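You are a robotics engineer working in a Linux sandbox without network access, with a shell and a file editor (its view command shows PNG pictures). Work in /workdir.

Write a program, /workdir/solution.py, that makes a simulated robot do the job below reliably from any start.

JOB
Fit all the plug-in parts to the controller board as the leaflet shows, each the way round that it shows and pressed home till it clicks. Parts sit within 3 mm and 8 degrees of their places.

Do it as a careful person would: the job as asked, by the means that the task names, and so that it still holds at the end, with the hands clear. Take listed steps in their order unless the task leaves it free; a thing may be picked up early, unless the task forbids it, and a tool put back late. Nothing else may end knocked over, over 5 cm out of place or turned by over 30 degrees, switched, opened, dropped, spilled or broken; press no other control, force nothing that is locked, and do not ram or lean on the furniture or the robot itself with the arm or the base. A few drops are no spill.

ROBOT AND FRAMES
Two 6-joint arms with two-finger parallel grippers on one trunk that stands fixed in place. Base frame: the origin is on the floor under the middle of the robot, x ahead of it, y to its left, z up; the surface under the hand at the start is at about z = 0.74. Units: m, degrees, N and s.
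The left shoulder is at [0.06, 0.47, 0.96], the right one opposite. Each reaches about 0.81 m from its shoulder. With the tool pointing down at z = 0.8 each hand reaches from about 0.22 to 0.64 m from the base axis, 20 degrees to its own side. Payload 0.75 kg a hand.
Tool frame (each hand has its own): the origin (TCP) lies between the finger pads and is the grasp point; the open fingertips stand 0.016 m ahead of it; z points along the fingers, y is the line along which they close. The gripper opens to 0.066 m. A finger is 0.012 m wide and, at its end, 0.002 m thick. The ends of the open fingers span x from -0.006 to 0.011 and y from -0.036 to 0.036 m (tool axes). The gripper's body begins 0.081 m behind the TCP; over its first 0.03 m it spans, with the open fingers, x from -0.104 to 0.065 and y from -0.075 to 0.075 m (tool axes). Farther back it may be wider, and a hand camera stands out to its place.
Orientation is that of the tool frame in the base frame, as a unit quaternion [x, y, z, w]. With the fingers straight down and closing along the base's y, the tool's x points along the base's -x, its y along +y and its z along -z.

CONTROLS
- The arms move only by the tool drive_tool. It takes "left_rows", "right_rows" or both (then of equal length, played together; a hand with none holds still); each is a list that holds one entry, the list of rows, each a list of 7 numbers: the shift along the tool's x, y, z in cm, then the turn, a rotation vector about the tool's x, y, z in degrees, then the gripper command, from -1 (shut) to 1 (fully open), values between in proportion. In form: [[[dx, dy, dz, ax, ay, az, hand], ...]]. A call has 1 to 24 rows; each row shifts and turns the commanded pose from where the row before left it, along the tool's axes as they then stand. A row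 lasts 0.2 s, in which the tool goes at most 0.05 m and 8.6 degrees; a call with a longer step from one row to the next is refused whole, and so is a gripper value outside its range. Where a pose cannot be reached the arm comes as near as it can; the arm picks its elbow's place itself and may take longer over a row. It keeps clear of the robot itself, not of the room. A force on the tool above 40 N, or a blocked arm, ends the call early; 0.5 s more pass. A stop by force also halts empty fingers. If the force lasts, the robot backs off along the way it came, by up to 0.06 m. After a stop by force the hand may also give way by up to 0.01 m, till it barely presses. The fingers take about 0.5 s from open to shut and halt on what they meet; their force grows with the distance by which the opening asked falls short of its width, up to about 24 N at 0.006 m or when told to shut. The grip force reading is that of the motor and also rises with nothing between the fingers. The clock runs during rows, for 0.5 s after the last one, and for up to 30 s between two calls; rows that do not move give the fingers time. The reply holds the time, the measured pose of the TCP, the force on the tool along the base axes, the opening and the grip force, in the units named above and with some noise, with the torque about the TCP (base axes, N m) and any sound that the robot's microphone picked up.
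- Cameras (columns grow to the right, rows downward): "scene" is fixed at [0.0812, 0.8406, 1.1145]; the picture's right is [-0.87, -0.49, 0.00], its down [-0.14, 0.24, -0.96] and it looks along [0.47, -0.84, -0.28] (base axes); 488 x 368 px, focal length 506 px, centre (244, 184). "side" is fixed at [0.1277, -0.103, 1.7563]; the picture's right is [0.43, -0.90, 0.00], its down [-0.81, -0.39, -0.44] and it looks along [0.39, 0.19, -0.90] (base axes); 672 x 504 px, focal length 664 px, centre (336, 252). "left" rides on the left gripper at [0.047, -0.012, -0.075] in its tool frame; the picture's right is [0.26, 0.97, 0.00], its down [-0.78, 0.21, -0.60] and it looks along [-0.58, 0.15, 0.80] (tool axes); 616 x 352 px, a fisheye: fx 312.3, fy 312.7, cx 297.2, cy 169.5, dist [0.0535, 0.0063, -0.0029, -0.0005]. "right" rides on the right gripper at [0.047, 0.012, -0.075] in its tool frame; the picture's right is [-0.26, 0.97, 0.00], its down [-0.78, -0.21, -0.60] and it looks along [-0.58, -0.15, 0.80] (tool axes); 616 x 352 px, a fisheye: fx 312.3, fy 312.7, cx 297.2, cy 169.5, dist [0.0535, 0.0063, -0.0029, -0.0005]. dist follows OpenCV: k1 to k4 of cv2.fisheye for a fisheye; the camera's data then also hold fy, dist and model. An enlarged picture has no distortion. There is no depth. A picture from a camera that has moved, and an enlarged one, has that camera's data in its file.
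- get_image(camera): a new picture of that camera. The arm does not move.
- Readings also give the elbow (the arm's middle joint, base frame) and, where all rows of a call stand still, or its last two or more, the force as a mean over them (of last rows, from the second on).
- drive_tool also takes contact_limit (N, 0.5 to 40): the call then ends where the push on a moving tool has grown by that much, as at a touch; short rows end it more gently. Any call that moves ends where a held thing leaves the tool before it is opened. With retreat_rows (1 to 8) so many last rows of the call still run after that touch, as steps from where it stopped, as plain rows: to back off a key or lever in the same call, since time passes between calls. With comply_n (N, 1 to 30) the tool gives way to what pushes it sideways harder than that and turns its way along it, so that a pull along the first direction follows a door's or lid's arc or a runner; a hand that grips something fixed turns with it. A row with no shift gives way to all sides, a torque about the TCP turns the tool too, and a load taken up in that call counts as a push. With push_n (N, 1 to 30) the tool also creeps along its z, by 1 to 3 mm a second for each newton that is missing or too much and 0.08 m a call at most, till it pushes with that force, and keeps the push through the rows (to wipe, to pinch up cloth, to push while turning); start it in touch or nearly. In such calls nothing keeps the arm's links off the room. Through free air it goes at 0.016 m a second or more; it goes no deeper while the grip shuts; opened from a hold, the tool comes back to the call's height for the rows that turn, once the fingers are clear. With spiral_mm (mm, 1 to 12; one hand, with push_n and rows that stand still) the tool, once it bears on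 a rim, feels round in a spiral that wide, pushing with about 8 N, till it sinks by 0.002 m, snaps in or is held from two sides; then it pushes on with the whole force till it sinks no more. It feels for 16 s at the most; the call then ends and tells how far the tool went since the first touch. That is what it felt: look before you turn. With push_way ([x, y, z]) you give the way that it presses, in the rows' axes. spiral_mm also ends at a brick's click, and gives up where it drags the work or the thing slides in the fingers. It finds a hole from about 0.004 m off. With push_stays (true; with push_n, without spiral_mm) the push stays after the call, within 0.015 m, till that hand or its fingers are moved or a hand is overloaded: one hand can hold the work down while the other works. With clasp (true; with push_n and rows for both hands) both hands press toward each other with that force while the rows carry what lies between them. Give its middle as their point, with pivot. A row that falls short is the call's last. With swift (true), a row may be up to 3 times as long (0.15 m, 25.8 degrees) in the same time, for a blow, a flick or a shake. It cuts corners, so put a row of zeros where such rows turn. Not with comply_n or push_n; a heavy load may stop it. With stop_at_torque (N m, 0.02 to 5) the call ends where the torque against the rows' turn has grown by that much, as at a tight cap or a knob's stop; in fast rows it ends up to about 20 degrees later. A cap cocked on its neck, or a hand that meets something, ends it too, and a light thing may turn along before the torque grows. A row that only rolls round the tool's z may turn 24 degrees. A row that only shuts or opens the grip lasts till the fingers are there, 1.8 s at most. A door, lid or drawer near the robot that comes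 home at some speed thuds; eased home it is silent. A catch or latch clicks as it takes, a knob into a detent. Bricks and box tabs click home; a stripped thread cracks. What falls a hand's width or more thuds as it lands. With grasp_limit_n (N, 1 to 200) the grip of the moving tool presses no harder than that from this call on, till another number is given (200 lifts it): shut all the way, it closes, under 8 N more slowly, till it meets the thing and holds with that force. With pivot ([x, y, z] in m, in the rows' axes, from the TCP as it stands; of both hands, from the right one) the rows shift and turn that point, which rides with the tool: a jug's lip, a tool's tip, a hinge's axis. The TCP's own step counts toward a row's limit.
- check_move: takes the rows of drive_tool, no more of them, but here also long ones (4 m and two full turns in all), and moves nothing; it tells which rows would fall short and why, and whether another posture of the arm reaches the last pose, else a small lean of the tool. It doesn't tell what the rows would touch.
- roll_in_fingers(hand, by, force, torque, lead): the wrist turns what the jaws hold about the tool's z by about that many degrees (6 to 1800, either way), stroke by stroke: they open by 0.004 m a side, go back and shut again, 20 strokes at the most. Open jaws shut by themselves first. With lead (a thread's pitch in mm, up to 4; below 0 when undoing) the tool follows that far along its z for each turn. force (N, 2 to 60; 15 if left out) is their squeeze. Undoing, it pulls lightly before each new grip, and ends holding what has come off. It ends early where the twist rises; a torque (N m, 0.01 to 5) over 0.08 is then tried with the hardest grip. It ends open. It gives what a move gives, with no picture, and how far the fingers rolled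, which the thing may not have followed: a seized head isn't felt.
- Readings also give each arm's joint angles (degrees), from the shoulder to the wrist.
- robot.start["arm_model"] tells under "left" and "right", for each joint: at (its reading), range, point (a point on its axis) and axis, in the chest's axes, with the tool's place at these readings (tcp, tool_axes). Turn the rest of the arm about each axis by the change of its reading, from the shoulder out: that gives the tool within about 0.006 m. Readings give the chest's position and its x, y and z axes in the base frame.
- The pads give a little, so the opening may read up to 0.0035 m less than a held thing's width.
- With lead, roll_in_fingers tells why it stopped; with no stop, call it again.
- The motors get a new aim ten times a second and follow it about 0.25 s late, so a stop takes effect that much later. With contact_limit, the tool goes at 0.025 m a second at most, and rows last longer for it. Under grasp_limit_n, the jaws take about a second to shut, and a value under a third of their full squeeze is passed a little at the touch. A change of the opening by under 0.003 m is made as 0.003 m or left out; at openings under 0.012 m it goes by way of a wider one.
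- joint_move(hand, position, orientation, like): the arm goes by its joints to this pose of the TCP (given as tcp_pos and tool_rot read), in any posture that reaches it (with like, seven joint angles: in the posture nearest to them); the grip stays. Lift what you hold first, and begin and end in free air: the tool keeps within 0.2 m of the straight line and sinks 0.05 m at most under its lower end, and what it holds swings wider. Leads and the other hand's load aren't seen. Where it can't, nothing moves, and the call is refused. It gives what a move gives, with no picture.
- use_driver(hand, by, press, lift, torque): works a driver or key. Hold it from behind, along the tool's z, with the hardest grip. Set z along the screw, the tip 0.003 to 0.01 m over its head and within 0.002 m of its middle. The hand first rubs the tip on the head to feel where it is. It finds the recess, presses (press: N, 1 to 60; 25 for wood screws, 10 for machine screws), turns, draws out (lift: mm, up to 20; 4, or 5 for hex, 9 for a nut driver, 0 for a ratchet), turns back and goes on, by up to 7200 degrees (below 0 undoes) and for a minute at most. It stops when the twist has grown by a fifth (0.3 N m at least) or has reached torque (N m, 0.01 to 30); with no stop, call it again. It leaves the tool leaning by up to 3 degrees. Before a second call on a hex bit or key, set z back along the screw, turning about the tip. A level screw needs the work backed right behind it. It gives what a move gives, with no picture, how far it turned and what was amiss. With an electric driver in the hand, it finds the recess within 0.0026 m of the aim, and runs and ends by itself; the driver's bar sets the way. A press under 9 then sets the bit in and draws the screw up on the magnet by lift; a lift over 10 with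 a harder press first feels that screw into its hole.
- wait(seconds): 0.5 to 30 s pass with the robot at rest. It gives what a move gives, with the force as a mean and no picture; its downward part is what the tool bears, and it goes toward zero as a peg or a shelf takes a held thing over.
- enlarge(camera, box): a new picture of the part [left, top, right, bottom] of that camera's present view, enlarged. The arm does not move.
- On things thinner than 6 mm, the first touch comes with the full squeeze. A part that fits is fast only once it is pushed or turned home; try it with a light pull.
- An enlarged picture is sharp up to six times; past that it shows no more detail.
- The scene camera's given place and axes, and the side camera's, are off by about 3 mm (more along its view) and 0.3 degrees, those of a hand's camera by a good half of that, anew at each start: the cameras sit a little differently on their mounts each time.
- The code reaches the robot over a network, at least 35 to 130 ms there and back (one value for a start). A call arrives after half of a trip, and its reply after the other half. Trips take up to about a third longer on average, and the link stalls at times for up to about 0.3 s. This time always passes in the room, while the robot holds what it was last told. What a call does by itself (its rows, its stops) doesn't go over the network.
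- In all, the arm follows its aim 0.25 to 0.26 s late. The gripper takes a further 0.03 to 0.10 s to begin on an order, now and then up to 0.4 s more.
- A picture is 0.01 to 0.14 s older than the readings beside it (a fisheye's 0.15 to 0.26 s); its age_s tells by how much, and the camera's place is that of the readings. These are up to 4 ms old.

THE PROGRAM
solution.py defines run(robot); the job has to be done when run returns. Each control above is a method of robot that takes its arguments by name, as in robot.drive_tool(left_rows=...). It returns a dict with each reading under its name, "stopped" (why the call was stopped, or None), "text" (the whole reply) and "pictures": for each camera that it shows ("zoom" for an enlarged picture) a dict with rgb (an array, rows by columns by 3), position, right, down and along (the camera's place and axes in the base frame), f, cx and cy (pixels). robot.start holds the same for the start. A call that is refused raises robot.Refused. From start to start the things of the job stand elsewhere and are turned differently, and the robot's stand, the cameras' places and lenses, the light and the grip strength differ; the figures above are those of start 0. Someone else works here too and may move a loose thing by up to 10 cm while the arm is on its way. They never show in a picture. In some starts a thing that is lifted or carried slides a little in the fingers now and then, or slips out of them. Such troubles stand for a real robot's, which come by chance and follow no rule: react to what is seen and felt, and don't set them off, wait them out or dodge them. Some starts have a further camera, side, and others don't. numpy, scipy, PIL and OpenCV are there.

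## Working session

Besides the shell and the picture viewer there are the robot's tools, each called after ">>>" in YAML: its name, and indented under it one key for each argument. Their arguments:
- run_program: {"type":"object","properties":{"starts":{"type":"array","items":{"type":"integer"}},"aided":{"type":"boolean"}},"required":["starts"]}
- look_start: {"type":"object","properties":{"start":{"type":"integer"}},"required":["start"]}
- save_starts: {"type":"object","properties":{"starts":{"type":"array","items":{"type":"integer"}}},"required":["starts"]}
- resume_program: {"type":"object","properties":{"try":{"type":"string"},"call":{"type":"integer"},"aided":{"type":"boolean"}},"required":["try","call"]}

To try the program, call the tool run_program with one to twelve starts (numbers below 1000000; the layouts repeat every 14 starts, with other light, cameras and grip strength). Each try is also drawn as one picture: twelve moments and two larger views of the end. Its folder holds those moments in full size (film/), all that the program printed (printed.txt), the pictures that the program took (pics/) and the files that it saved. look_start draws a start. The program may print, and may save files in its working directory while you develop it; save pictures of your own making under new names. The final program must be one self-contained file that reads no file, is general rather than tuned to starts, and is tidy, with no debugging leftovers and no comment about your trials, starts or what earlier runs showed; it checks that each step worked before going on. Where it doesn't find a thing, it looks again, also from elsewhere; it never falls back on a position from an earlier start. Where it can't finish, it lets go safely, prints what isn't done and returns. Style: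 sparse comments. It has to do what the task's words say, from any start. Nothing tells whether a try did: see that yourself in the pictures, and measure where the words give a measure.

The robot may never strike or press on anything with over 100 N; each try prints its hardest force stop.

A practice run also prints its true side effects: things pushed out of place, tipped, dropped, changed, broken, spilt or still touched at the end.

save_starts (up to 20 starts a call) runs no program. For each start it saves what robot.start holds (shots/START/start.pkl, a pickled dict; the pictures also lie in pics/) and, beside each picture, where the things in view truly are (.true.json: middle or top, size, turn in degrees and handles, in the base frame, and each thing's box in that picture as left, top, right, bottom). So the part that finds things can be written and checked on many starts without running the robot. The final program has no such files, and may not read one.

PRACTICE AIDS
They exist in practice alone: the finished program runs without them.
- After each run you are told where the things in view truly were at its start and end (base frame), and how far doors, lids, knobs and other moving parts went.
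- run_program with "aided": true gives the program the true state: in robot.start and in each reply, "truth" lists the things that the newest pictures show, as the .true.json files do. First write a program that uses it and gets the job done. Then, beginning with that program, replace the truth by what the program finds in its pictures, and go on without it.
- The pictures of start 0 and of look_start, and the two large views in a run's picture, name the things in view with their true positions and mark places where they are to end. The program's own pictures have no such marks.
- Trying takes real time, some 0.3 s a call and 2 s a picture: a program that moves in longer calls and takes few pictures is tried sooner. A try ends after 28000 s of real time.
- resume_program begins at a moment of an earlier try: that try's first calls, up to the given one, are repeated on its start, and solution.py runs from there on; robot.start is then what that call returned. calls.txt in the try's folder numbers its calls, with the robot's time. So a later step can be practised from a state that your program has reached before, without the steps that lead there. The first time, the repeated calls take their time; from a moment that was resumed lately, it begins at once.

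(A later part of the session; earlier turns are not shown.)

```bash
cd /workdir && cat src/work.py src/hand.py
```

```text
# ---------------------------------------------------------------- getting about and looking

class Missing(Setback):
    """A part is nowhere to be seen."""


def lookalikes(kind, places):
    """Other parts, not yet fitted, of much the same colour."""
    kinds = {p.kind for p in places if not p.filled} - {kind}
    return [k for k in sorted(kinds) if SHAPES[k].paint[0] == SHAPES[kind].paint[0] or {k, kind} <= set(GREY_PARTS) or
            {k, kind} == {'purple driver', 'blue driver'}]


def least_distance(a, b):
    return np.sqrt(np.maximum(dot(a, a)[..., None] + dot(b, b) - 2 * a @ b.T, 0).min((-1, -2)))


def laid_flat(T):
    return frame(rz(np.arctan2(T[1, 0], T[0, 0])), [*apply(T, BOARD.middle)[:2], MAT_TOP])


class Workplace:
    def __init__(self, robot):
        self.arms = [Arm(robot, 'left'), Arm(robot, 'right')]
        self.places = leaflet_places()
        self.cal = self.chart = None
        self.heights = Heights(np.full(Heights.CELLS, 0.81, np.float32))
        self.mistaken, self.hints = [], []
        self.came_last, self.board_lost = self.arms[0], False

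    def other(self, arm):
        return self.arms[arm is self.arms[0]]

    def free_arm(self, point):
        return min(self.arms, key=lambda arm: np.linalg.norm(point - arm.chain.shoulder) + len(arm.load))

    def seat(self, place):
        return self.cal.board @ place.seat

    def fixtures(self, but=None):
        """The board and the parts on it."""
        return [(BOARD, self.cal.board)] + [(SHAPES[p.kind], self.seat(p)) for p in self.places if p.filled and p is not but]

    def hands(self):
        return [(hand_shape(arm.width + 0.0005, arm.side), arm.pose) for arm in self.arms]

    def with_board(self, heights):
        for shape, T in self.fixtures():
            heights.add_shape(shape, T)
        return heights

    def room_at(self, arm, postures):
        """For each posture, how far the hand and the forearm stay from the things and from the other arm."""
        other = self.other(arm)
        (elbows, wrists, tools), (elbow, wrist, tool) = arm.chain.links(np.array(postures)), other.chain.links(other.q)
        pts = apply(tools, np.concatenate([hand_points(arm.widest, arm.side), arm.load]))
        near, forearms = apply(inv(tool), pts), np.linspace(elbows, wrists, 8, axis=1)
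        limb, hand = np.linspace(elbow, wrist, 8), apply(tool, hand_points(other.width, other.side))
        return np.min([self.heights.room(pts, 8), room_at_fingers(near, other.width) - 0.01, room_at_body(near, other.side) - 0.01,
                       least_distance(pts, limb) - 0.06, least_distance(forearms, hand) - 0.06, least_distance(forearms, limb) - 0.11], 0)

    def travel(self, arm, goal):
        """Through free air to a posture, by the first of several ways that has room."""
        if arm.adrift:
            arm.jump(arm.q)
        lift, self.came_last = np.eye(6)[1] * RAD, arm
        ways = [[], [arm.q - 6 * lift], [goal - 6 * lift]] + [[arm.q - k * lift, goal - k * lift] for k in (5, 10, 18)]
        ways.append([arm.q - 10 * lift, arm.home, goal - 10 * lift])
        ways.append([arm.home, np.r_[arm.home[:3], goal[3:]], goal - np.eye(6)[0] * (goal[0] - arm.home[0]) / 3])
        tried = []
        for via in ways:
            path = [q for a, b in pairwise([arm.q, *via, goal]) for q in arm.sweep(a, b)]
            room = self.room_at(arm, [q for a, b in pairwise([arm.q] + path) for q in (a, (a + b) / 2)] + [goal])
            steps = np.arange(len(room))
            needed = np.minimum(np.minimum(room[0] + 0.003 * steps, room[-1] + 0.003 * steps[::-1]) - 0.002, 0.025)
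            tried.append((np.min(room - needed), path))
            if tried[-1][0] >= 0:
                break
        note('TIGHT', arm.name, max(t[0] for t in tried) * 1e3) if max(t[0] for t in tried) < -0.003 else None
        arm.follow(max(tried, key=lambda t: t[0])[1], 2)
        off, turned = gap(arm.pose, arm.chain.fk(goal))
        if off > 0.009 or turned > 2.5 * RAD:
            note('RESYNC', arm.name, off * 1e3, turned / RAD, f1(goal / RAD))
            arm.jump(goal)

    def park(self, arm):
        if np.abs(arm.q - arm.home).max() > 8 * RAD:
            self.travel(arm, arm.home)

    def go_alone(self, arm, T):
        self.park(self.other(arm))
        self.travel(arm, arm.chain.ik(T))

    def take_viewpoint(self, arm, point, distance, ray_cost):
        """Bring the camera to about that distance from the point, on a line of sight that costs little."""
        way = point - arm.chain.shoulder
        angles = range(-80, 81, 20), range(-20, 61, 10), range(-160, 161, 40), (20, 29, 38)
        aside, tilt, roll, off, far = combinations(*(np.array(a) * RAD for a in angles), distance * np.array([1, 1.2, 1.5, 2]))
        axes, rays = pointing(np.arctan2(way[1], way[0]) + aside, tilt, roll), np.stack([-np.sin(off), 0 * off, np.cos(off)], 1)
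        q, cost = arm.chain.solve(frame(axes, point) @ frame(None, -arm.eye * [1, 0, 1] - far[:, None] * rays))
        cost += 4 * np.log(far / distance) + (off / RAD - 29) ** 2 / 500 + 0.15 * np.abs(q - arm.q).max(1) + (tilt / RAD / 90) ** 2
        cost += ray_cost(dot(axes, rays[:, None]))
        arm.set_jaws(0.066)
        order = np.argsort(cost)[:min(np.isfinite(cost).sum(), 1500)]
        for k in range(0, len(order), 60):
            roomy = order[k:k + 60][self.room_at(arm, q[order[k:k + 60]]) > 0.015]
            if len(roomy):
                note('view', arm.name, 'far', far[roomy[0]], 'cost', cost[roomy[0]], 'ray', f1(axes[roomy[0]] @ rays[roomy[0]])) if distance == 0.15 else None
                return self.travel(arm, q[roomy[0]])
        raise Setback('no view of that spot')

    def look_at(self, point, distance, radius, slope=25, turn=0):
        """A picture of the point from about that distance, slope and side."""
        arm = self.free_arm(point)
        way = point - arm.chain.shoulder
        wanted = pointing(np.arctan2(way[1], way[0]) + turn * RAD, slope * RAD)[:, 2]
        self.park(self.other(arm))
        self.take_viewpoint(arm, point, distance, lambda rays: (np.arccos(np.clip(rays @ wanted, -1, 1)) / (20 * RAD)) ** 2)
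        return self.look_past_fingers(arm, point, radius)

    @staticmethod
    def look_past_fingers(arm, point, radius):
        view = arm.look(point, radius)
        view.seen = finger_mask(view, arm.pose, arm.width)
        return view

    def look_aslant(self, point, turn):
        return [self.look_at(point, 0.16, 0.05, 35, turn + side) for side in (-50, 50)]

    def find_board(self):
        for x, y in ((0.52, 0), (0.5, 0.2), (0.5, -0.2), (0.38, 0), (0.62, 0)):
            point = np.array([x, y, MAT_TOP])
            view = self.look_at(point, 0.36, 0.2)
            T, quality, _, _ = max((fit_pose([view], BOARD, T, loose(0.015, 5), (3, 2, 2, 1, 1, 0), count=500)
                                    for T in board_guesses(view, point)), key=lambda fit: fit[1])
            trace('board', view, [(BOARD, T)], quality)
            if quality > 0.3:
                return laid_flat(T)
        raise Setback('the board was not found')

    def check_board(self):
        """Look whether the board has been moved, and follow it if so."""
        for guess in (lambda: self.cal.board, self.find_board):
            T = guess()
            view = self.look_at(apply(T, BOARD.middle), 0.22, 0.12)
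            parts = [(shape, T @ inv(self.cal.board) @ U) for shape, U in self.fixtures()[1:]]
            T, quality, _, _ = fit_pose([view], BOARD, T, LEVEL, (3, 3, 2, 2, 1, 1, 0), parts, 600)
            trace('check', view, [(BOARD, T)], quality, rel(self.cal.board, T))
            if quality > 0.4:
                break
        off, turned = gap(laid_flat(T), self.cal.board)
        if off > 0.001 or turned > 0.5 * RAD:
            self.cal.move_board(laid_flat(T))
            self.chart.board = self.cal.board
            self.take_stock()
        self.board_lost = False

    def register(self, view, others=()):
        """Tie the picture to the board that it shows, which also improves the arm's calibration. False if it shows too little."""
        fresh = sum(s[0] is view.arm for s in self.cal.sightings) < 4
        T, quality, length, covariance = fit_pose([view], BOARD, self.cal.board, 3 * self.cal.spread(view),
                                                  (4, 4, 3, 3, 2, 2, 1, 1, 0) if fresh else (3, 2, 1, 1, 0), others, 600)
        note('sight', view.arm.name, quality, int(length), rel(self.cal.board, T))
        off, turned = gap(T, self.cal.board)
        if quality < 0.33 or self.chart and (off > 0.0025 or turned > RAD):
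            return False
        self.cal.add(view, T, covariance)
        view.pose = self.cal.board @ inv(T) @ view.pose
        return True

    def tie(self, views, others):
        """Register these pictures, of which some must show the board where it was."""
        if not sum(self.register(view, others) for view in views):
            self.board_lost = True
            raise Setback('the board is not seen where it was')

    def calibrate(self, arm):
        middle = apply(self.cal.board, BOARD.middle)
        way = (middle - arm.chain.shoulder) * [1, 1, 0]
        good = 0
        for aside, tilt, roll, back in ((0, 10, 0, 11), (35, 35, -60, 9), (0, 15, -70, 9), (0, 25, -140, 9), (0, 40, 0, 10), (-35, 35, 60, 9),
                                        (0, 15, 70, 9), (0, 25, 140, 9), (-50, 20, 0, 12), (50, 20, 0, 12), (0, 25, 30, 14), (0, 25, -30, 14)):
            tools = frame(pointing(np.arctan2(way[1], way[0]) + aside * RAD, tilt * RAD, roll * RAD),
                          middle - np.outer(np.arange(8) * 0.015, unit(way))) @ frame(None, [0.03, 0, -back / 100])
            self.go_alone(arm, tools[np.argmin(arm.chain.solve(tools)[1] + 0.3 * np.arange(8))])
            good += self.register(self.look_past_fingers(arm, apply(arm.pose @ arm.mount, [0, -0.015, 0.2]), 0.1))
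            if good == 8:
                return
        raise Setback('the %s camera does not see the board well' % arm.name)

    def scan(self, point, anew=True, slope=10, turn=0):
        view = self.look_at(point, 0.27, 0.15, slope, turn)
        trace('survey', view, point=point, board=self.cal.board)
        self.chart.add(view, point, 0.2, anew)

    def survey(self, turn=0):
        """Chart all of the table that the arms can reach."""
        self.chart.merit[:], self.mistaken = 0, []
        for k, y in enumerate(np.linspace(0.42, -0.38, 6)):
            for x in (0.32, 0.49, 0.66)[::1 if k % 2 else -1]:
                self.scan(np.array([x, y, MAT_TOP]), False, 25 if turn else 10, turn)

    def take_stock(self):
        self.chart.sort_out()
        self.heights = self.with_board(self.chart.heights(True))

    def get_bearings(self):
        for arm in self.arms:
            arm.jump(arm.home)
        self.cal = Calibration(self.arms, self.find_board())
        for arm in self.arms[::-1]:
            self.calibrate(arm)
        self.chart = Chart(self.cal.board)
        self.survey()
        self.chart.lay_out()
        self.take_stock()

    def search_board(self, kind, turn=0):
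        """Note where on the board such a part may have come to lie."""
        found = []
        for x in (-0.055, 0.055):
            view = self.look_at(apply(self.cal.board, [x, 0, 0.025]), 0.22, 0.11, 10, turn)
            self.register(view, self.fixtures()[1:])
            found += strays(view, kind, self.fixtures())
            trace('strays', view, [], kind, *['%.2f %s' % (s, f1(apply(inv(self.cal.board), p) * 1e3)) for s, p in found], fixtures=[(NAME.get(id(s)), T) for s, T in self.fixtures()])
        for _, point in sorted(found, key=lambda f: -f[0])[:4]:
            if all(np.linalg.norm(point - hint) > 0.015 for hint in self.hints):
                self.hints.append(point)

    def identify(self, views, kind, point, others):
        """A sighting, if the pictures show a part of that kind near the point rather than anything else."""
        floor = self.chart.ground_at(point) if point[2] < MAT_TOP + 0.02 else self.heights.at(point, 8)
        seen = locate(views, kind, point, floor, others)
        rivals = lookalikes(kind, self.places) if 0.4 < seen.score < 0.85 else []
        rival = max((locate(views, k, point, floor, others).evidence for k in rivals), default=0)
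        trace('part', views, [(SHAPES[kind], seen.pose)], kind, seen.edges, seen.score, int(seen.evidence), int(rival), point=point, floor=floor)
        if rival > seen.evidence:
            self.mistaken.append((kind, point))
        elif seen.score > 0.62 or seen.score > 0.44 and seen.evidence > 70:
            return seen
        return None

    def inspect(self, kind, point, turn, hinted):
        """Look closely at what lies at the point, from three sides."""
        top = self.look_at(point, 0.14, 0.06, 10, turn)
        self.chart.add(top, point, 0.09, True)
        self.take_stock()
        near = [p for _, p in self.chart.spots(kind) if np.linalg.norm(p - point) < (0.012 if hinted else 0.03)]
        if near:
            point = top.ground(top.project(np.r_[near[0][:2], MAT_TOP]), near[0][2])
        elif not hinted:
            trace('gone', top, [], kind)
            return None
        return self.identify(self.look_aslant(point, turn) + [top], kind, point, self.fixtures() + [(self.chart.slab, self.chart.mat)])

    def doubts(self, kind, point):
        return sum(k == kind and np.linalg.norm(point - p) < 0.018 for k, p in self.mistaken)

    def find(self, kind):
        """A sighting of a loose part of that kind; where it is not, look around, and then everywhere anew."""
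        for turn in (0, 70, -70, None):
            for _ in range(10):
                spots = [(signs * 0.5 ** n, p) for signs, p in self.chart.spots(kind) if (n := self.doubts(kind, p)) < 2]
                hinted = bool(self.hints)
                if not hinted and not spots:
                    break
                point = self.hints.pop(0) if hinted else max(spots, key=lambda s: s[0])[1]
                note('spot', kind, f1(point * 1e3), hinted, *['%.2f' % s for s, _ in spots[:6]])
                seen = self.inspect(kind, point, (turn or 0) + 30 * self.doubts(kind, point), hinted)
                if seen:
                    self.hints = []
                    return seen
                self.mistaken.append((kind, point))
                self.scan(point)
                self.take_stock()
            if turn is not None:
                self.survey(turn + 35)
                self.take_stock()
                self.search_board(kind, turn)
        raise Missing('it was not found')


# ---------------------------------------------------------------- the hand's shape

TIP = np.array([0.0035, 0, 0.0162])
# sections of a finger (mm): z, x from, x to, inner face, outer face
FINGER = np.array([(-78, -24, 24, 8, 27), (-52, -27, 30.5, 5, 27), (-38, -21, 29, 4.5, 24), (-25, -16, 20, 3.7, 18.5),
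                   (16.2, -1.3, 8.3, 0, 1.2)]) / 1000
# boxes of the left hand (mm): rail, camera and its bracket, spare mount and its bracket, wrist
BODY = np.array([(-24, 30, -76, 76, -104, -78), (41, 65, -24, 0, -93, -71), (25, 45, -17, -7, -92, -82),
                 (-106, -58, -24, 24, -140, -96), (-60, -22, -15, 15, -138, -100), (-25, 25, -27, 27, -215, -100)]) / 1000


def section(z):
    return [np.interp(z, FINGER[:, 0], FINGER[:, k]) for k in range(1, 5)]


def body_boxes(side):
    boxes = BODY.reshape(-1, 3, 2) * np.array([1, side, 1])[:, None]
    return boxes.min(2), boxes.max(2)


def finger_points(width):
    pts = []
    for t in (0, 2, 4, 7, 10, 14, 19, 25, 32, 40, 47, 54, 61, 68, 80):
        z = TIP[2] - t / 1000
        x0, x1, y0, y1 = section(z)
        pts += [(x, y, z) for x in np.linspace(x0, x1, 4) for y in (y0, y1)] + [(x, (y0 + y1) / 2, z) for x in (x0, x1) if t > 9]
    pts = np.array(pts) + Y * width / 2
    return np.concatenate([pts, pts * [1, -1, 1]])


@cache
def body_points_of(side):
    pts = []
    for lo, hi in zip(*body_boxes(side)):
        grid = np.stack(combinations(*(np.linspace(a, b, int((b - a) / 0.013) + 2) for a, b in zip(lo, hi))), 1)
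        rim = np.isclose(grid, lo) | np.isclose(grid, hi)
        pts.append(grid[(rim.sum(1) > 1) | np.isclose(grid[:, 2], hi[2])])
    return np.concatenate(pts)


def hand_points(width, side):
    return np.concatenate([finger_points(width), body_points_of(side)])


def room_at_fingers(pts, width, travel=0.0):
    """Distance of the nearest of the points (tool axes) from the fingers, which may open by so much more."""
    x, y, z = pts[..., 0], np.abs(pts[..., 1]) - width / 2, pts[..., 2]
    x0, x1, y0, y1 = section(z)
    return np.max([x0 - x, x - x1, y0 - y, y - y1 - travel / 2, z - TIP[2], FINGER[0, 0] - z], 0).min(-1)


def room_at_body(pts, side):
    return np.min([np.maximum(lo - pts, pts - hi).max(-1) for lo, hi in zip(*body_boxes(side))], 0).min(-1)


def hand_shape(width, side):
    """The hand as boxes, to tell what it hides."""
    solids = [(lo * 1000, hi * 1000, 'black', False) for lo, hi in zip(*body_boxes(side))]
    for z0, z1 in pairwise(TIP[2] + 0.0005 - np.array([68, 54, 42, 33, 26, 20, 15, 11, 7, 3.5, 0]) / 1000):
        x0, x1, _, y1 = np.array(section(z0)) * 1000
        y0 = section(z1)[2] * 1000 - 0.2
        solids += [box((x0 + x1) / 2, s * (width * 500 + (y0 + y1) / 2), z0 * 1000, x1 - x0 + 1, y1 - y0, z1 * 1000, 'black') for s in (1, -1)]
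    return Solid(solids)


def finger_mask(view, tool, width):
    """Zero where the fingers stand in the picture."""
    mask = np.ones(view.rgb.shape[:2], np.uint8)
    for side in (1, -1):
        rings = [[(x, side * (width / 2 + y), z) for x in (x0, x1) for y in (y0, y1)] for z, x0, x1, y0, y1 in FINGER[1:]]
        for a, b in pairwise(view.project(apply(tool, rings))):
            cv2.fillConvexPoly(mask, cv2.convexHull(np.clip(np.concatenate([a, b]), -3e4, 3e4).astype(np.int32)), 0)
    return cv2.erode(mask, np.ones((21, 21), np.uint8))
```

```bash
cd /workdir && cat src/plan.py src/models.py
```

```text
# ---------------------------------------------------------------- room for the hand

class Heights:
    """How high things stand over each mm of the table."""
    ORIGIN, CELLS = np.array([0.08, -0.7]), np.array([920, 1450])
    MARGINS = (0, 3, 7)

    def __init__(self, z=None):
        self.z = np.full(self.CELLS, TABLE, np.float32) if z is None else z.copy()
        self.grown = {0: self.z}

    @classmethod
    def cells(cls, pts):
        c = np.clip((pts[..., :2] - cls.ORIGIN) * 1000 + 0.5, 0, cls.CELLS - 1).astype(np.int32)
        return c[..., 0], c[..., 1]

    def add_block(self, outline, top):
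        i, j = self.cells(outline)
        patch = self.z[i.min():i.max() + 1, j.min():j.max() + 1]
        mask = cv2.fillConvexPoly(np.zeros(patch.shape, np.uint8), cv2.convexHull(np.stack([j - j.min(), i - i.min()], 1)), 1)
        np.maximum(patch, mask * np.float32(top), out=patch)

    def add_shape(self, shape, T):
        for i in np.flatnonzero(np.sort(shape.hi - shape.lo)[:, 0] > 5e-4):
            pts = apply(T, shape.corners(i))
            self.add_block(pts, pts[:, 2].max())

    def at(self, pts, margin=0):
        if margin not in self.grown:
            self.grown[margin] = cv2.dilate(self.z, np.ones((2 * margin + 1,) * 2, np.uint8))
        return self.grown[margin][self.cells(pts)]

    def room(self, pts, margin=0):
        return (pts[..., 2] - self.at(pts, margin)).min(-1)

    def squeeze(self, tools, width, side):
        """A cost for how tight each tool pose is (inf: it touches)."""
        fingers, body = apply(tools, finger_points(width)), apply(tools, body_points_of(side))
        near, wide = self.room(fingers), self.room(body, 4)
        cost = 0.5 * ramp(1 - near / 0.002) + 0.6 * ramp(-self.room(fingers, 2) / 0.002) + 0.2 * ramp(-self.room(fingers, 4) / 0.002)
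        cost += 1.2 * ramp(1 - self.room(body, 8) / 0.012)
        return np.where((near > 0.0003) & (wide > 0.002), cost, np.inf)


# ---------------------------------------------------------------- grasps

class Pinch:
    """One way to pinch a block (mm): by two faces, or by two opposite upright edges."""

    def __init__(self, angle, width, spots, heights, cost):
        self.axes, self.width, self.cost, self.spots = rz(angle), width / 1000, cost, np.array(spots) / 1000
        self.middle = Z * np.mean(heights) / 1000
        along, z = combinations(self.spots, np.linspace(*heights, int(np.ptp(heights)) // 2 + 2) / 1000)
        touched = np.outer(along, self.axes[:, 1]) + np.outer(z, Z)
        self.touched = (touched, touched * [-1, -1, 1])
        aside = (0,) if self.spots.max() < 0.009 else np.array([0, -1, 1]) * (self.spots.max() - 0.006)
        flip, lean, depth, aside = combinations((0, np.pi), np.arange(0, 360, 4) * RAD, np.arange(-6, 8, 1.5) / 1000, aside)
        tools = frame(rz(angle - np.pi / 2), self.middle) @ frame(ry(np.pi - lean) @ rz(flip), np.outer(aside, X)) @ \
            frame(None, np.outer(depth, Z) - TIP)
        bite = self.bite(tools)
        self.fullest = bite.max()
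        good = bite > 0.12 * self.fullest
        self.tools, self.likeness = tools[good], np.stack([flip, lean // (15 * RAD), aside, depth // 0.004], 1)[good]

    def bite(self, tools):
        """How much of what is to be touched lies well on the pads, for tool poses in the part's axes."""
        shares = []
        for touched in self.touched:
            pts = apply(inv(tools), touched)
            x0, x1, _, _ = section(pts[..., 2])
            depth = TIP[2] - pts[..., 2]
            edge = np.min([depth, pts[..., 0] - x0, x1 - pts[..., 0]], 0)
            shares.append((ramp(edge / 0.003 + 0.15) * ramp((0.017 - depth) / 0.01)).mean(-1))
        return np.minimum(*shares)

    def weakness(self, tools):
        off_centre = np.abs(apply(tools, TIP - 0.003 * Z) @ self.axes[:, 1])
        return self.cost + 2.5 * ramp(1 - self.bite(tools) / (0.7 * self.fullest)) ** 2 + 1.5 * ramp((off_centre - 0.002) / 0.015)


def pinches(sx, sy, heights, edge_cost):
    found = [Pinch(a, w, np.linspace(-n / 2, n / 2, int(n) // 2 + 1), heights, 1.0 * (n < 6)) for a, w, n in ((0, sx, sy), (np.pi / 2, sy, sx))]
    half, slant = np.hypot(sx, sy) / 2 - 0.25, np.arctan2(sy, sx)
    for skew in np.array([0, -9, 9, -18, 18]) * RAD:
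        if half * abs(np.sin(skew)) < 4.2 and 12 * RAD < slant + skew < 78 * RAD:
            found += [Pinch(s * (slant + skew), 2 * half * np.cos(skew), [-s * half * np.sin(skew)], heights, edge_cost + 12 * skew ** 2)
                      for s in (1, -1)]
    return found


BLOCKS = {'driver': (23, 30, (9.5, 11.1), 2.0), 'processor': (51.7, 23, (9.5, 11.1), 2.5), 'regulator': (23, 25, (9.5, 11.1), 2.0),
          'heat sink': (14, 14, (3, 16.7), 1.2), 'relay': (22, 16, (8, 28), 1.2), 'plug': (22, 12, (8, 20), 1.2),
          'fuse': (19, 5, (7.7, 18.5), 2.0)}


def family(kind):
    return kind if kind in BLOCKS else kind.split()[-1]


class Grasps:
    """All the tool poses, in a part's axes, that hold it."""

    def __init__(self, kind):
        self.pinches = [Pinch(a, 18, [0], (1, 15), 0) for a in (0, np.pi / 2)] if kind == 'knob' else pinches(*BLOCKS[kind])
        self.tools = np.concatenate([p.tools for p in self.pinches])
        self.cost = np.concatenate([p.weakness(p.tools) for p in self.pinches])
        way = np.concatenate([[k] * len(p.tools) for k, p in enumerate(self.pinches)])
        self.width = np.array([p.width for p in self.pinches])[way]
        self.group = np.unique(np.c_[way, np.concatenate([p.likeness for p in self.pinches])], axis=0, return_inverse=True)[1].ravel()

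    def pinch_of(self, tool):
        return max(self.pinches, key=lambda p: abs(tool[:3, 1] @ p.axes[:, 0]))

    def cheapest(self, cost, n):
        """The n cheapest grasps that are unlike each other."""
        order = np.argsort(cost)[:np.isfinite(cost).sum()]
        return order[np.sort(np.unique(self.group[order], return_index=True)[1])[:n]]


grasps_of = lru_cache(1)(Grasps)


def opened(width, by=0.009):
    return np.clip(width + by, 0.013, 0.066)


def pose_costs(arm, tools, widths, heights):
    """For each tool pose, the cost of reaching it from above with the jaws that far open."""
    tilt = np.arccos(np.clip(-tools[:, 2, 2], -1, 1)) / RAD
    cost = np.where(tilt < 66, (tilt / 55) ** 2, np.inf)
    ok = np.isfinite(cost)
    cost[ok] += arm.chain.solve(tools[ok])[1] + 0.2 * arm.chain.solve(shifted(tools[ok], 0.03 * Z))[1]
    widths = np.broadcast_to(widths, cost.shape)
    for width in np.unique(widths):
        some = np.flatnonzero(np.isfinite(cost) & (widths == width))
        for k in range(0, len(some), 400):
            cost[some[k:k + 400]] += heights.squeeze(tools[some[k:k + 400]], width, arm.side)
    return cost


def crowding(giving, giving_width, taking, taking_width):
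    """A cost for how near two hands' fingers come, for each pair of a giving and a taking grasp."""
    cost = np.full((len(giving), len(taking)), np.inf)
    tips = finger_points(0)[finger_points(0)[:, 2] > TIP[2] - 0.026]
    spread = np.outer(np.sign(tips[:, 1] + np.linspace(1e-9, -1e-9, len(tips))), Y) / 2
    for i, (tool, width) in enumerate(zip(giving, giving_width)):
        near = taking[:, :3, 2] @ tool[:3, 2]
        ok = near < 0.26
        between, widths = inv(tool) @ taking[ok], taking_width[ok, None]
        theirs = (tips + widths[..., None] * spread) @ np.swapaxes(between[:, :3, :3], 1, 2) + between[:, None, :3, 3]
        room = np.minimum(room_at_fingers(theirs, width, 0.006),
                          room_at_fingers(apply(inv(between), tips + width * spread), widths, 0.009))
        cost[i, ok] = np.where(room > 0.0015, 2.5 * ramp(1 - room / 0.005) ** 2 + np.maximum(near[ok] + 0.3, 0), np.inf)
    return cost


def meeting(giver, giver_width, taker, taker_width, between, heights):
    """The cost and the giver's tool pose of the best place for a handover; between is the taker's tool in the giver's."""
    for hand, width, other, other_width, T in ((giver, giver_width, taker, opened(taker_width), between),
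                                               (taker, taker_width, giver, opened(giver_width), inv(between))):
        steps = T @ frame(None, np.outer([0, 0.015, 0.03, 0.06], -Z))
        if min(room_at_body(apply(steps, hand_points(other_width, other.side)), hand.side).min(),
               room_at_fingers(apply(steps, body_points_of(other.side)), width).min(),
               room_at_fingers(apply(steps[1:], finger_points(other_width)), width).min() + 0.005) < 0.007:
            return np.inf, None
    x, z, azimuth, tilt, roll = combinations((0.33, 0.41), (0.85, 0.92, 1.0), np.arange(-80, 81, 20) * RAD, np.arange(10, 115, 13) * RAD,
                                             np.arange(0, 360, 20) * RAD)
    tools = frame(pointing(azimuth - giver.side * np.pi / 2, tilt, roll), np.stack([x, 0 * x, z], 1))
    cost = 6 * (z - 0.85) + 4 * (x - 0.33)
    for arm, T in ((taker, between), (giver, np.eye(4))):
        for back in (0, 0.06):
            ok = np.isfinite(cost)
            poses = tools[ok] @ T @ frame(None, -back * Z)
            cost[ok] += arm.chain.solve(poses)[1] * (0.3 if back else 1) + 0.5 * ramp(poses[:, 1, 2] * arm.side + 0.5)
    for i in np.argsort(cost)[:40]:
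        if min(heights.room(apply(tools[i] @ T, hand_points(0.04, arm.side)), 8) for arm, T in ((taker, between), (giver, np.eye(4)))) > 0.025:
            return cost[i], tools[i]
    return np.inf, None


class Route:
    """What it costs to bring a part to its place from each grasp: directly, by a stop on the table, or by the other hand."""
    STOP, HANDOVER = 2.5, 3.5

    def __init__(self, arms, place, board, heights):
        self.place, self.heights, self.grasps = place, heights, grasps_of(family(place.kind))
        self.other = dict(zip(arms, arms[::-1]))
        self.seats = board @ place.seat @ place.turns
        self.direct = {arm: self.costs(arm, self.seats, self.grasps.tools, opened(self.grasps.width, 0.005), heights).min(0) for arm in arms}

    @staticmethod
    def costs(arm, poses, tools, widths, heights):
        return np.array([pose_costs(arm, T @ tools, widths, heights) for T in poses])

    @cached_property
    def stops(self):
        """Poses to stand the part in between the arms, the cost onward from each, and each grasp's cost by way of them."""
        g, shape = self.grasps, SHAPES[self.place.kind]
        spots = np.stack(combinations(np.arange(0.29, 0.39, 0.01), np.arange(-0.2, 0.2, 0.01), TABLE), 1)
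        crowded = sum(self.heights.at(spots, margin) > TABLE + 0.001 for margin in (20, 30, 45))
        spot = spots[np.argmin(crowded + np.linalg.norm(spots - [0.35, 0, TABLE], axis=1))]
        rests = rx(np.array([90, -90] if 'fuse' in self.place.kind else [0]) * RAD)
        poses = np.array([frame(R, spot - R @ shape.middle * (X + Y) - (shape.hull @ R[2]).min() * Z)
                          for rest in rests for R in rz(np.arange(0, 360, 30) * RAD) @ rest])
        reach = {arm: self.costs(arm, poses, g.tools, opened(g.width), self.heights) for arm in self.other}
        onward = self.STOP + np.min([(reach[arm] + self.direct[arm] + g.cost).min(1) for arm in reach], 0)
        return poses, onward, {arm: (reach[arm] + onward[:, None]).min(0) for arm in reach}

    def single_handed(self, arm):
        return np.minimum(self.direct[arm], self.stops[2][arm])

    def first_grasp(self, arm, cost, thorough):
        """The cost of the whole way and the best grasp for this arm to begin it with, given the cost of taking each."""
        g = self.grasps
        cost = cost + g.cost
        total = cost + (self.single_handed(arm) if thorough else self.direct[arm])
        if thorough:
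            last = self.single_handed(self.other[arm]) + g.cost
            some, finals = g.cheapest(cost, 120), g.cheapest(last, 200)
            across = crowding(g.tools[some], g.width[some], g.tools[finals], g.width[finals]) + last[finals]
            total[some] = np.minimum(total[some], cost[some] + np.minimum(self.HANDOVER + across.min(1, initial=np.inf), 15))
        return total.min(), total.argmin()

    def seat_for(self, arm, held, width):
        """The cost and the turn of the best way to seat the part as it is held now."""
        raised = shifted(self.seats, 0.3 * self.place.depth * Z)
        costs = self.costs(arm, raised, inv(held)[None], opened(width, 0.005), self.heights)[:, 0]
        return costs.min() + self.grasps.pinch_of(inv(held)).weakness(inv(held)[None])[0], self.place.turns[costs.argmin()]

    def fits(self, arm, seat, held, width):
        tool = shifted(seat, 0.5 * self.place.depth * Z) @ inv(held)
        return pose_costs(arm, tool[None], opened(width, 0.003), self.heights)[0] < np.inf

    def stop_for(self, arm, held, width):
        """The cost and the part's pose of the best stop on the table."""
        poses, onward, _ = self.stops
        costs = pose_costs(arm, shifted(poses, 0.001 * Z) @ inv(held), opened(width), self.heights) + onward
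        return costs.min(), poses[costs.argmin()]

    def handover(self, giver, held, width, whims):
        """The cost, the giver's pose, and the taker's grasp and width of the best handover."""
        g, taker = self.grasps, self.other[giver]
        cost = crowding(inv(held)[None], [width], g.tools, g.width)[0] + g.cost + np.minimum(self.single_handed(taker), 12) + whims
        for i in g.cheapest(cost, 30):
            effort, pose = meeting(giver, width, taker, g.width[i], held @ g.tools[i], self.heights)
            if effort < 2:
                return self.HANDOVER + cost[i], (pose, g.tools[i], g.width[i])
        return np.inf, None


def pressing_pose(arms, point, heights):
    """The arm and tool pose that best bring the shut fingertips down on the point."""
    azimuth, tilt, roll = combinations(np.arange(0, 360, 15) * RAD, np.arange(5, 64, 5) * RAD, np.arange(0, 360, 30) * RAD)
    axes = pointing(azimuth, tilt, roll)
    tips = apply(frame(axes), finger_points(0)[finger_points(0)[:, 2] > TIP[2] - 0.001])
    weights = np.exp((tips[..., 2].min(1, keepdims=True) - tips[..., 2]) / 0.0004)
    touch = dot(np.swapaxes(tips, 1, 2), weights[:, None]) / weights.sum(1)[:, None]
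    tools = frame(axes, point - touch)
    options = []
    for arm in arms:
        cost = pose_costs(arm, shifted(tools, 0.0015 * Z), 0.0, heights) + ramp((arm.chain.ik(tools)[:, 1] / RAD - 60) / 10) * 3
        options.append((cost.min(), arm, tools[cost.argmin()]))
    cost, arm, tool = min(options, key=lambda o: o[0])
    if not np.isfinite(cost):
        raise Setback('no way to press on it')
    return arm, tool


# ---------------------------------------------------------------- the parts and the board (mm)

def pin_rows(n, length):
    solids = []
    for x in (9.5, -9.5):
        solids.append(box(x, 0, 6, 3.35, length, 9.5, 'black', 0.2, 0.7))
        solids += [box(x, (k - (n - 1) / 2) * 2.54, 0, 0.8, 0.8, 6, 'gold', 0, 0.25) for k in range(n)]
    return solids


def crosswise(solids):
    return [((a[1], a[0], a[2]), (b[1], b[0], b[2]), *rest) for a, b, *rest in solids]


def driver_solids(paint):
    return [box(0, 0, 9.5, 23, 30, 11.1, paint, 0.25), box(0, -2.05, 11.1, 8.9, 13.9, 13.6, 'black', 0.25),
            disc(0, 11.05, 11.1, 5.3, 14.6, 'white', 0.25)] + pin_rows(11, 27.8)


DRIVER_PAINTS = ('red', 'purple', 'blue', 'yellow')
SOLIDS = {paint + ' driver': driver_solids(paint) for paint in DRIVER_PAINTS}
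SOLIDS.update({
    'heat sink': [box(0, 0, 1.8, 14, 14, 4.8, 'metal', 0.15)] + [box(x, 0, 0, 2, 14, 1.8, 'metal', 0.15) for x in (6, -6)] +
                 [box(k * 3.18, 0, 4.8, 1.28, 14, 16.7, 'metal', 0.15) for k in range(-2, 3)],
    'processor': [box(0, 0, 9.5, 51, 23, 11.1, 'teal', 0.25), box(2.95, 0, 11.1, 9.85, 9.8, 12.3, 'black', 0.25),
                  box(-22.55, 0, 11.1, 7.4, 7.8, 14.5, 'metal', 0.4), box(16, 0, 11.1, 4.1, 4.1, 13.1, 'white', 0.25)] +
                 crosswise(pin_rows(19, 48.4)),
    'regulator': [box(0, 0, 9.5, 23, 25, 11.1, 'white', 0.25), box(0, -3.7, 11.1, 10.6, 11, 17.4, 'black', 1.2),
                  disc(0, 7.65, 11.1, 6.6, 18.5, 'metal', 0.5)] + pin_rows(9, 22.7),
    'relay': [box(0, 0, 7, 22, 16, 29, 'orange', 0.9)] + [box(x, 0, 0, 0.8, 9.4, 7, 'metal', 0.1, 0.6) for x in (7.5, -7.5)],
    'plug': [box(0, 0, 7, 22, 12, 21, 'green', 0.8), box(0, 0, 0, 19.6, 7.5, 7.8, 'green', 0.8)] +
            [box((k - 1.5) * 5.08, -6.02, 11.1, 3, 0.04, 15.1, 'black') for k in range(4)] +
            [disc((k - 1.5) * 5.08, 0, 21, 3.4, 21.04, 'metal') for k in range(4)],
    'knob': [disc(0, 0, 0, 18, 15.8, 'black', 0.5), disc(0, 0, -0.04, 6.4, 0, 'hole', 0, 2)],
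    'stand': [box(0, 0, 0, 30, 16, 9, 'pink', 0.3), box(0, 0, 9, 16, 2.1, 9.04, 'black')],
})
SOLIDS.update({paint + ' fuse': [box(0, 0, 7, 19, 5, 19.2, paint, 0.7)] +
               [box(x, 0, 0, 5.6, 0.7, 7, 'metal', 0.1, 0.6) for x in (4.6, -4.6)] for paint in ('red', 'blue')})
PCB = 21.6


def board_solids():
    def patch(x, y, sx, sy, paint, layer=1):
        return [box(x, y, PCB, sx, sy, PCB + 0.02 * layer, paint)]

    def socket(x, y, sx, sy, top, slot, paint='black', inside='black', weight=2):
        return [box(x, y, PCB, sx, sy, top, paint, 0.2), box(x, y, top, *slot, top + 0.04, inside, 0, weight)]

    solids = [box(0, 0, 0, 230, 155, 11.2, 'slate', 0.8, 0.3), box(0, 0, PCB - 1.6, 210, 135, PCB, 'pcb', 0.2)]
    for k, paint in enumerate(DRIVER_PAINTS):
        x = -80 + 40 * k
        solids += patch(x, 6, 29.2, 35.3, paint) + [disc(x, 17.26, PCB, 6.2, PCB + 0.04, 'white')]
        solids += socket(x, 53, 23.2, 11.3, 31.5, (20, 7.9), 'green', 'pcb', 1)
        for s in (9.5, -9.5):
            solids += socket(x + s, 6, 4.16, 29.5, 30.05, (1.4, 26.7))
    solids += patch(-66, -43, 58.1, 29.1, 'teal') + patch(-98.5, -43, 6.2, 9.3, 'white')
    solids += patch(-2, -43, 29.3, 30.4, 'white') + patch(-2, -47, 11, 11, 'black', 2) + [disc(-2, -35.5, PCB, 6.5, PCB + 0.04, 'grey')]
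    for s in (1, -1):
        solids += socket(-66, -43 + s * 9.5, 49.85, 4.16, 30.05, (46.9, 1.4))
        solids += socket(-2 + s * 9.5, -43, 4.16, 24.4, 30.05, (1.4, 21.7))
        solids += socket(84 + s * 7.5, -43, 9.4, 17.4, 32.5, (1.6, 9.5))
    for y, paint in ((50, 'red'), (10, 'blue')):
        solids += patch(84, y, 30.2, 16.3, paint) + socket(84, y, 21, 7.4, 31.5, (14.7, 1.4))
    return solids + [box(42, -43, PCB, 13.9, 13.9, 28.6, 'metal', 0.4), disc(42, -43, 28.6, 6, 40.6, 'metal', 0.6)]


SHAPES = {kind: Shape(solids) for kind, solids in SOLIDS.items()}
BOARD = Shape(board_solids())
BOARD_ROOM = Solid([box(0, 0, 0, 236, 161, 13, 'slate'), box(0, 0, 0, 214, 139, 24, 'pcb'), box(0, 0, 0, 200, 126, 55, 'pcb')])
MAT_TOP, TABLE = 0.752, 0.74


class Place:
    """Where a part goes: its pose on the board (mm), how deep it goes in, and the point to press it home by."""

    def __init__(self, kind, x, y, z, depth, top, turns=(0,), under=None):
        self.kind, self.depth, self.top, self.under = kind, depth / 1000, np.array(top) / 1000, under
        self.seat, self.turns = frame(None, np.array([x, y, z]) / 1000), frame(rz(np.array(turns) * RAD))
        self.filled = self.clicked = self.done = False
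        self.failures, self.regrips, self.pokes, self.trouble = 0, 0, 0, 'not begun'

    def nearest(self, pose, like):
        """Of the poses that look the same as this one, the nearest to the other."""
        if self.kind == 'knob':
            R = pose[:3, :3].T @ like[:3, :3]
            return pose @ frame(rz(np.arctan2(R[1, 0] - R[0, 1], R[0, 0] + R[1, 1])))
        return min(pose @ self.turns, key=lambda T: gap(T, like)[1])


def leaflet_places():
    """The places in the leaflet's order."""
    either = (0, 180)
    drivers = [Place(paint + ' driver', -80 + 40 * k, 6, 24.05, 6, (0, -0.5, 13.6)) for k, paint in enumerate(DRIVER_PAINTS)]
    return [*drivers,
            *(Place('heat sink', -80 + 40 * k, 3.95, 35.85, 1.8, (0, 0, 16.7), either, drivers[k]) for k in range(4)),
            Place('processor', -66, -43, 24.05, 6, (1.5, 0, 12.3)),
            Place('regulator', -2, -43, 24.05, 6, (0, -2, 17.4)),
            *(Place(paint + ' fuse', 84, y, 24.5, 7, (0, 0, 19.2), either) for paint, y in (('red', 50), ('blue', 10))),
            Place('relay', 84, -43, 25.5, 7, (0, 0, 29), either),
            *(Place('plug', -80 + 40 * k, 53, 24.5, 7, (0, 0, 21)) for k in range(4)),
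            Place('knob', 42, -43, 28.4, 12.2, (0, 0, 15.8), range(0, 360, 20))]
```

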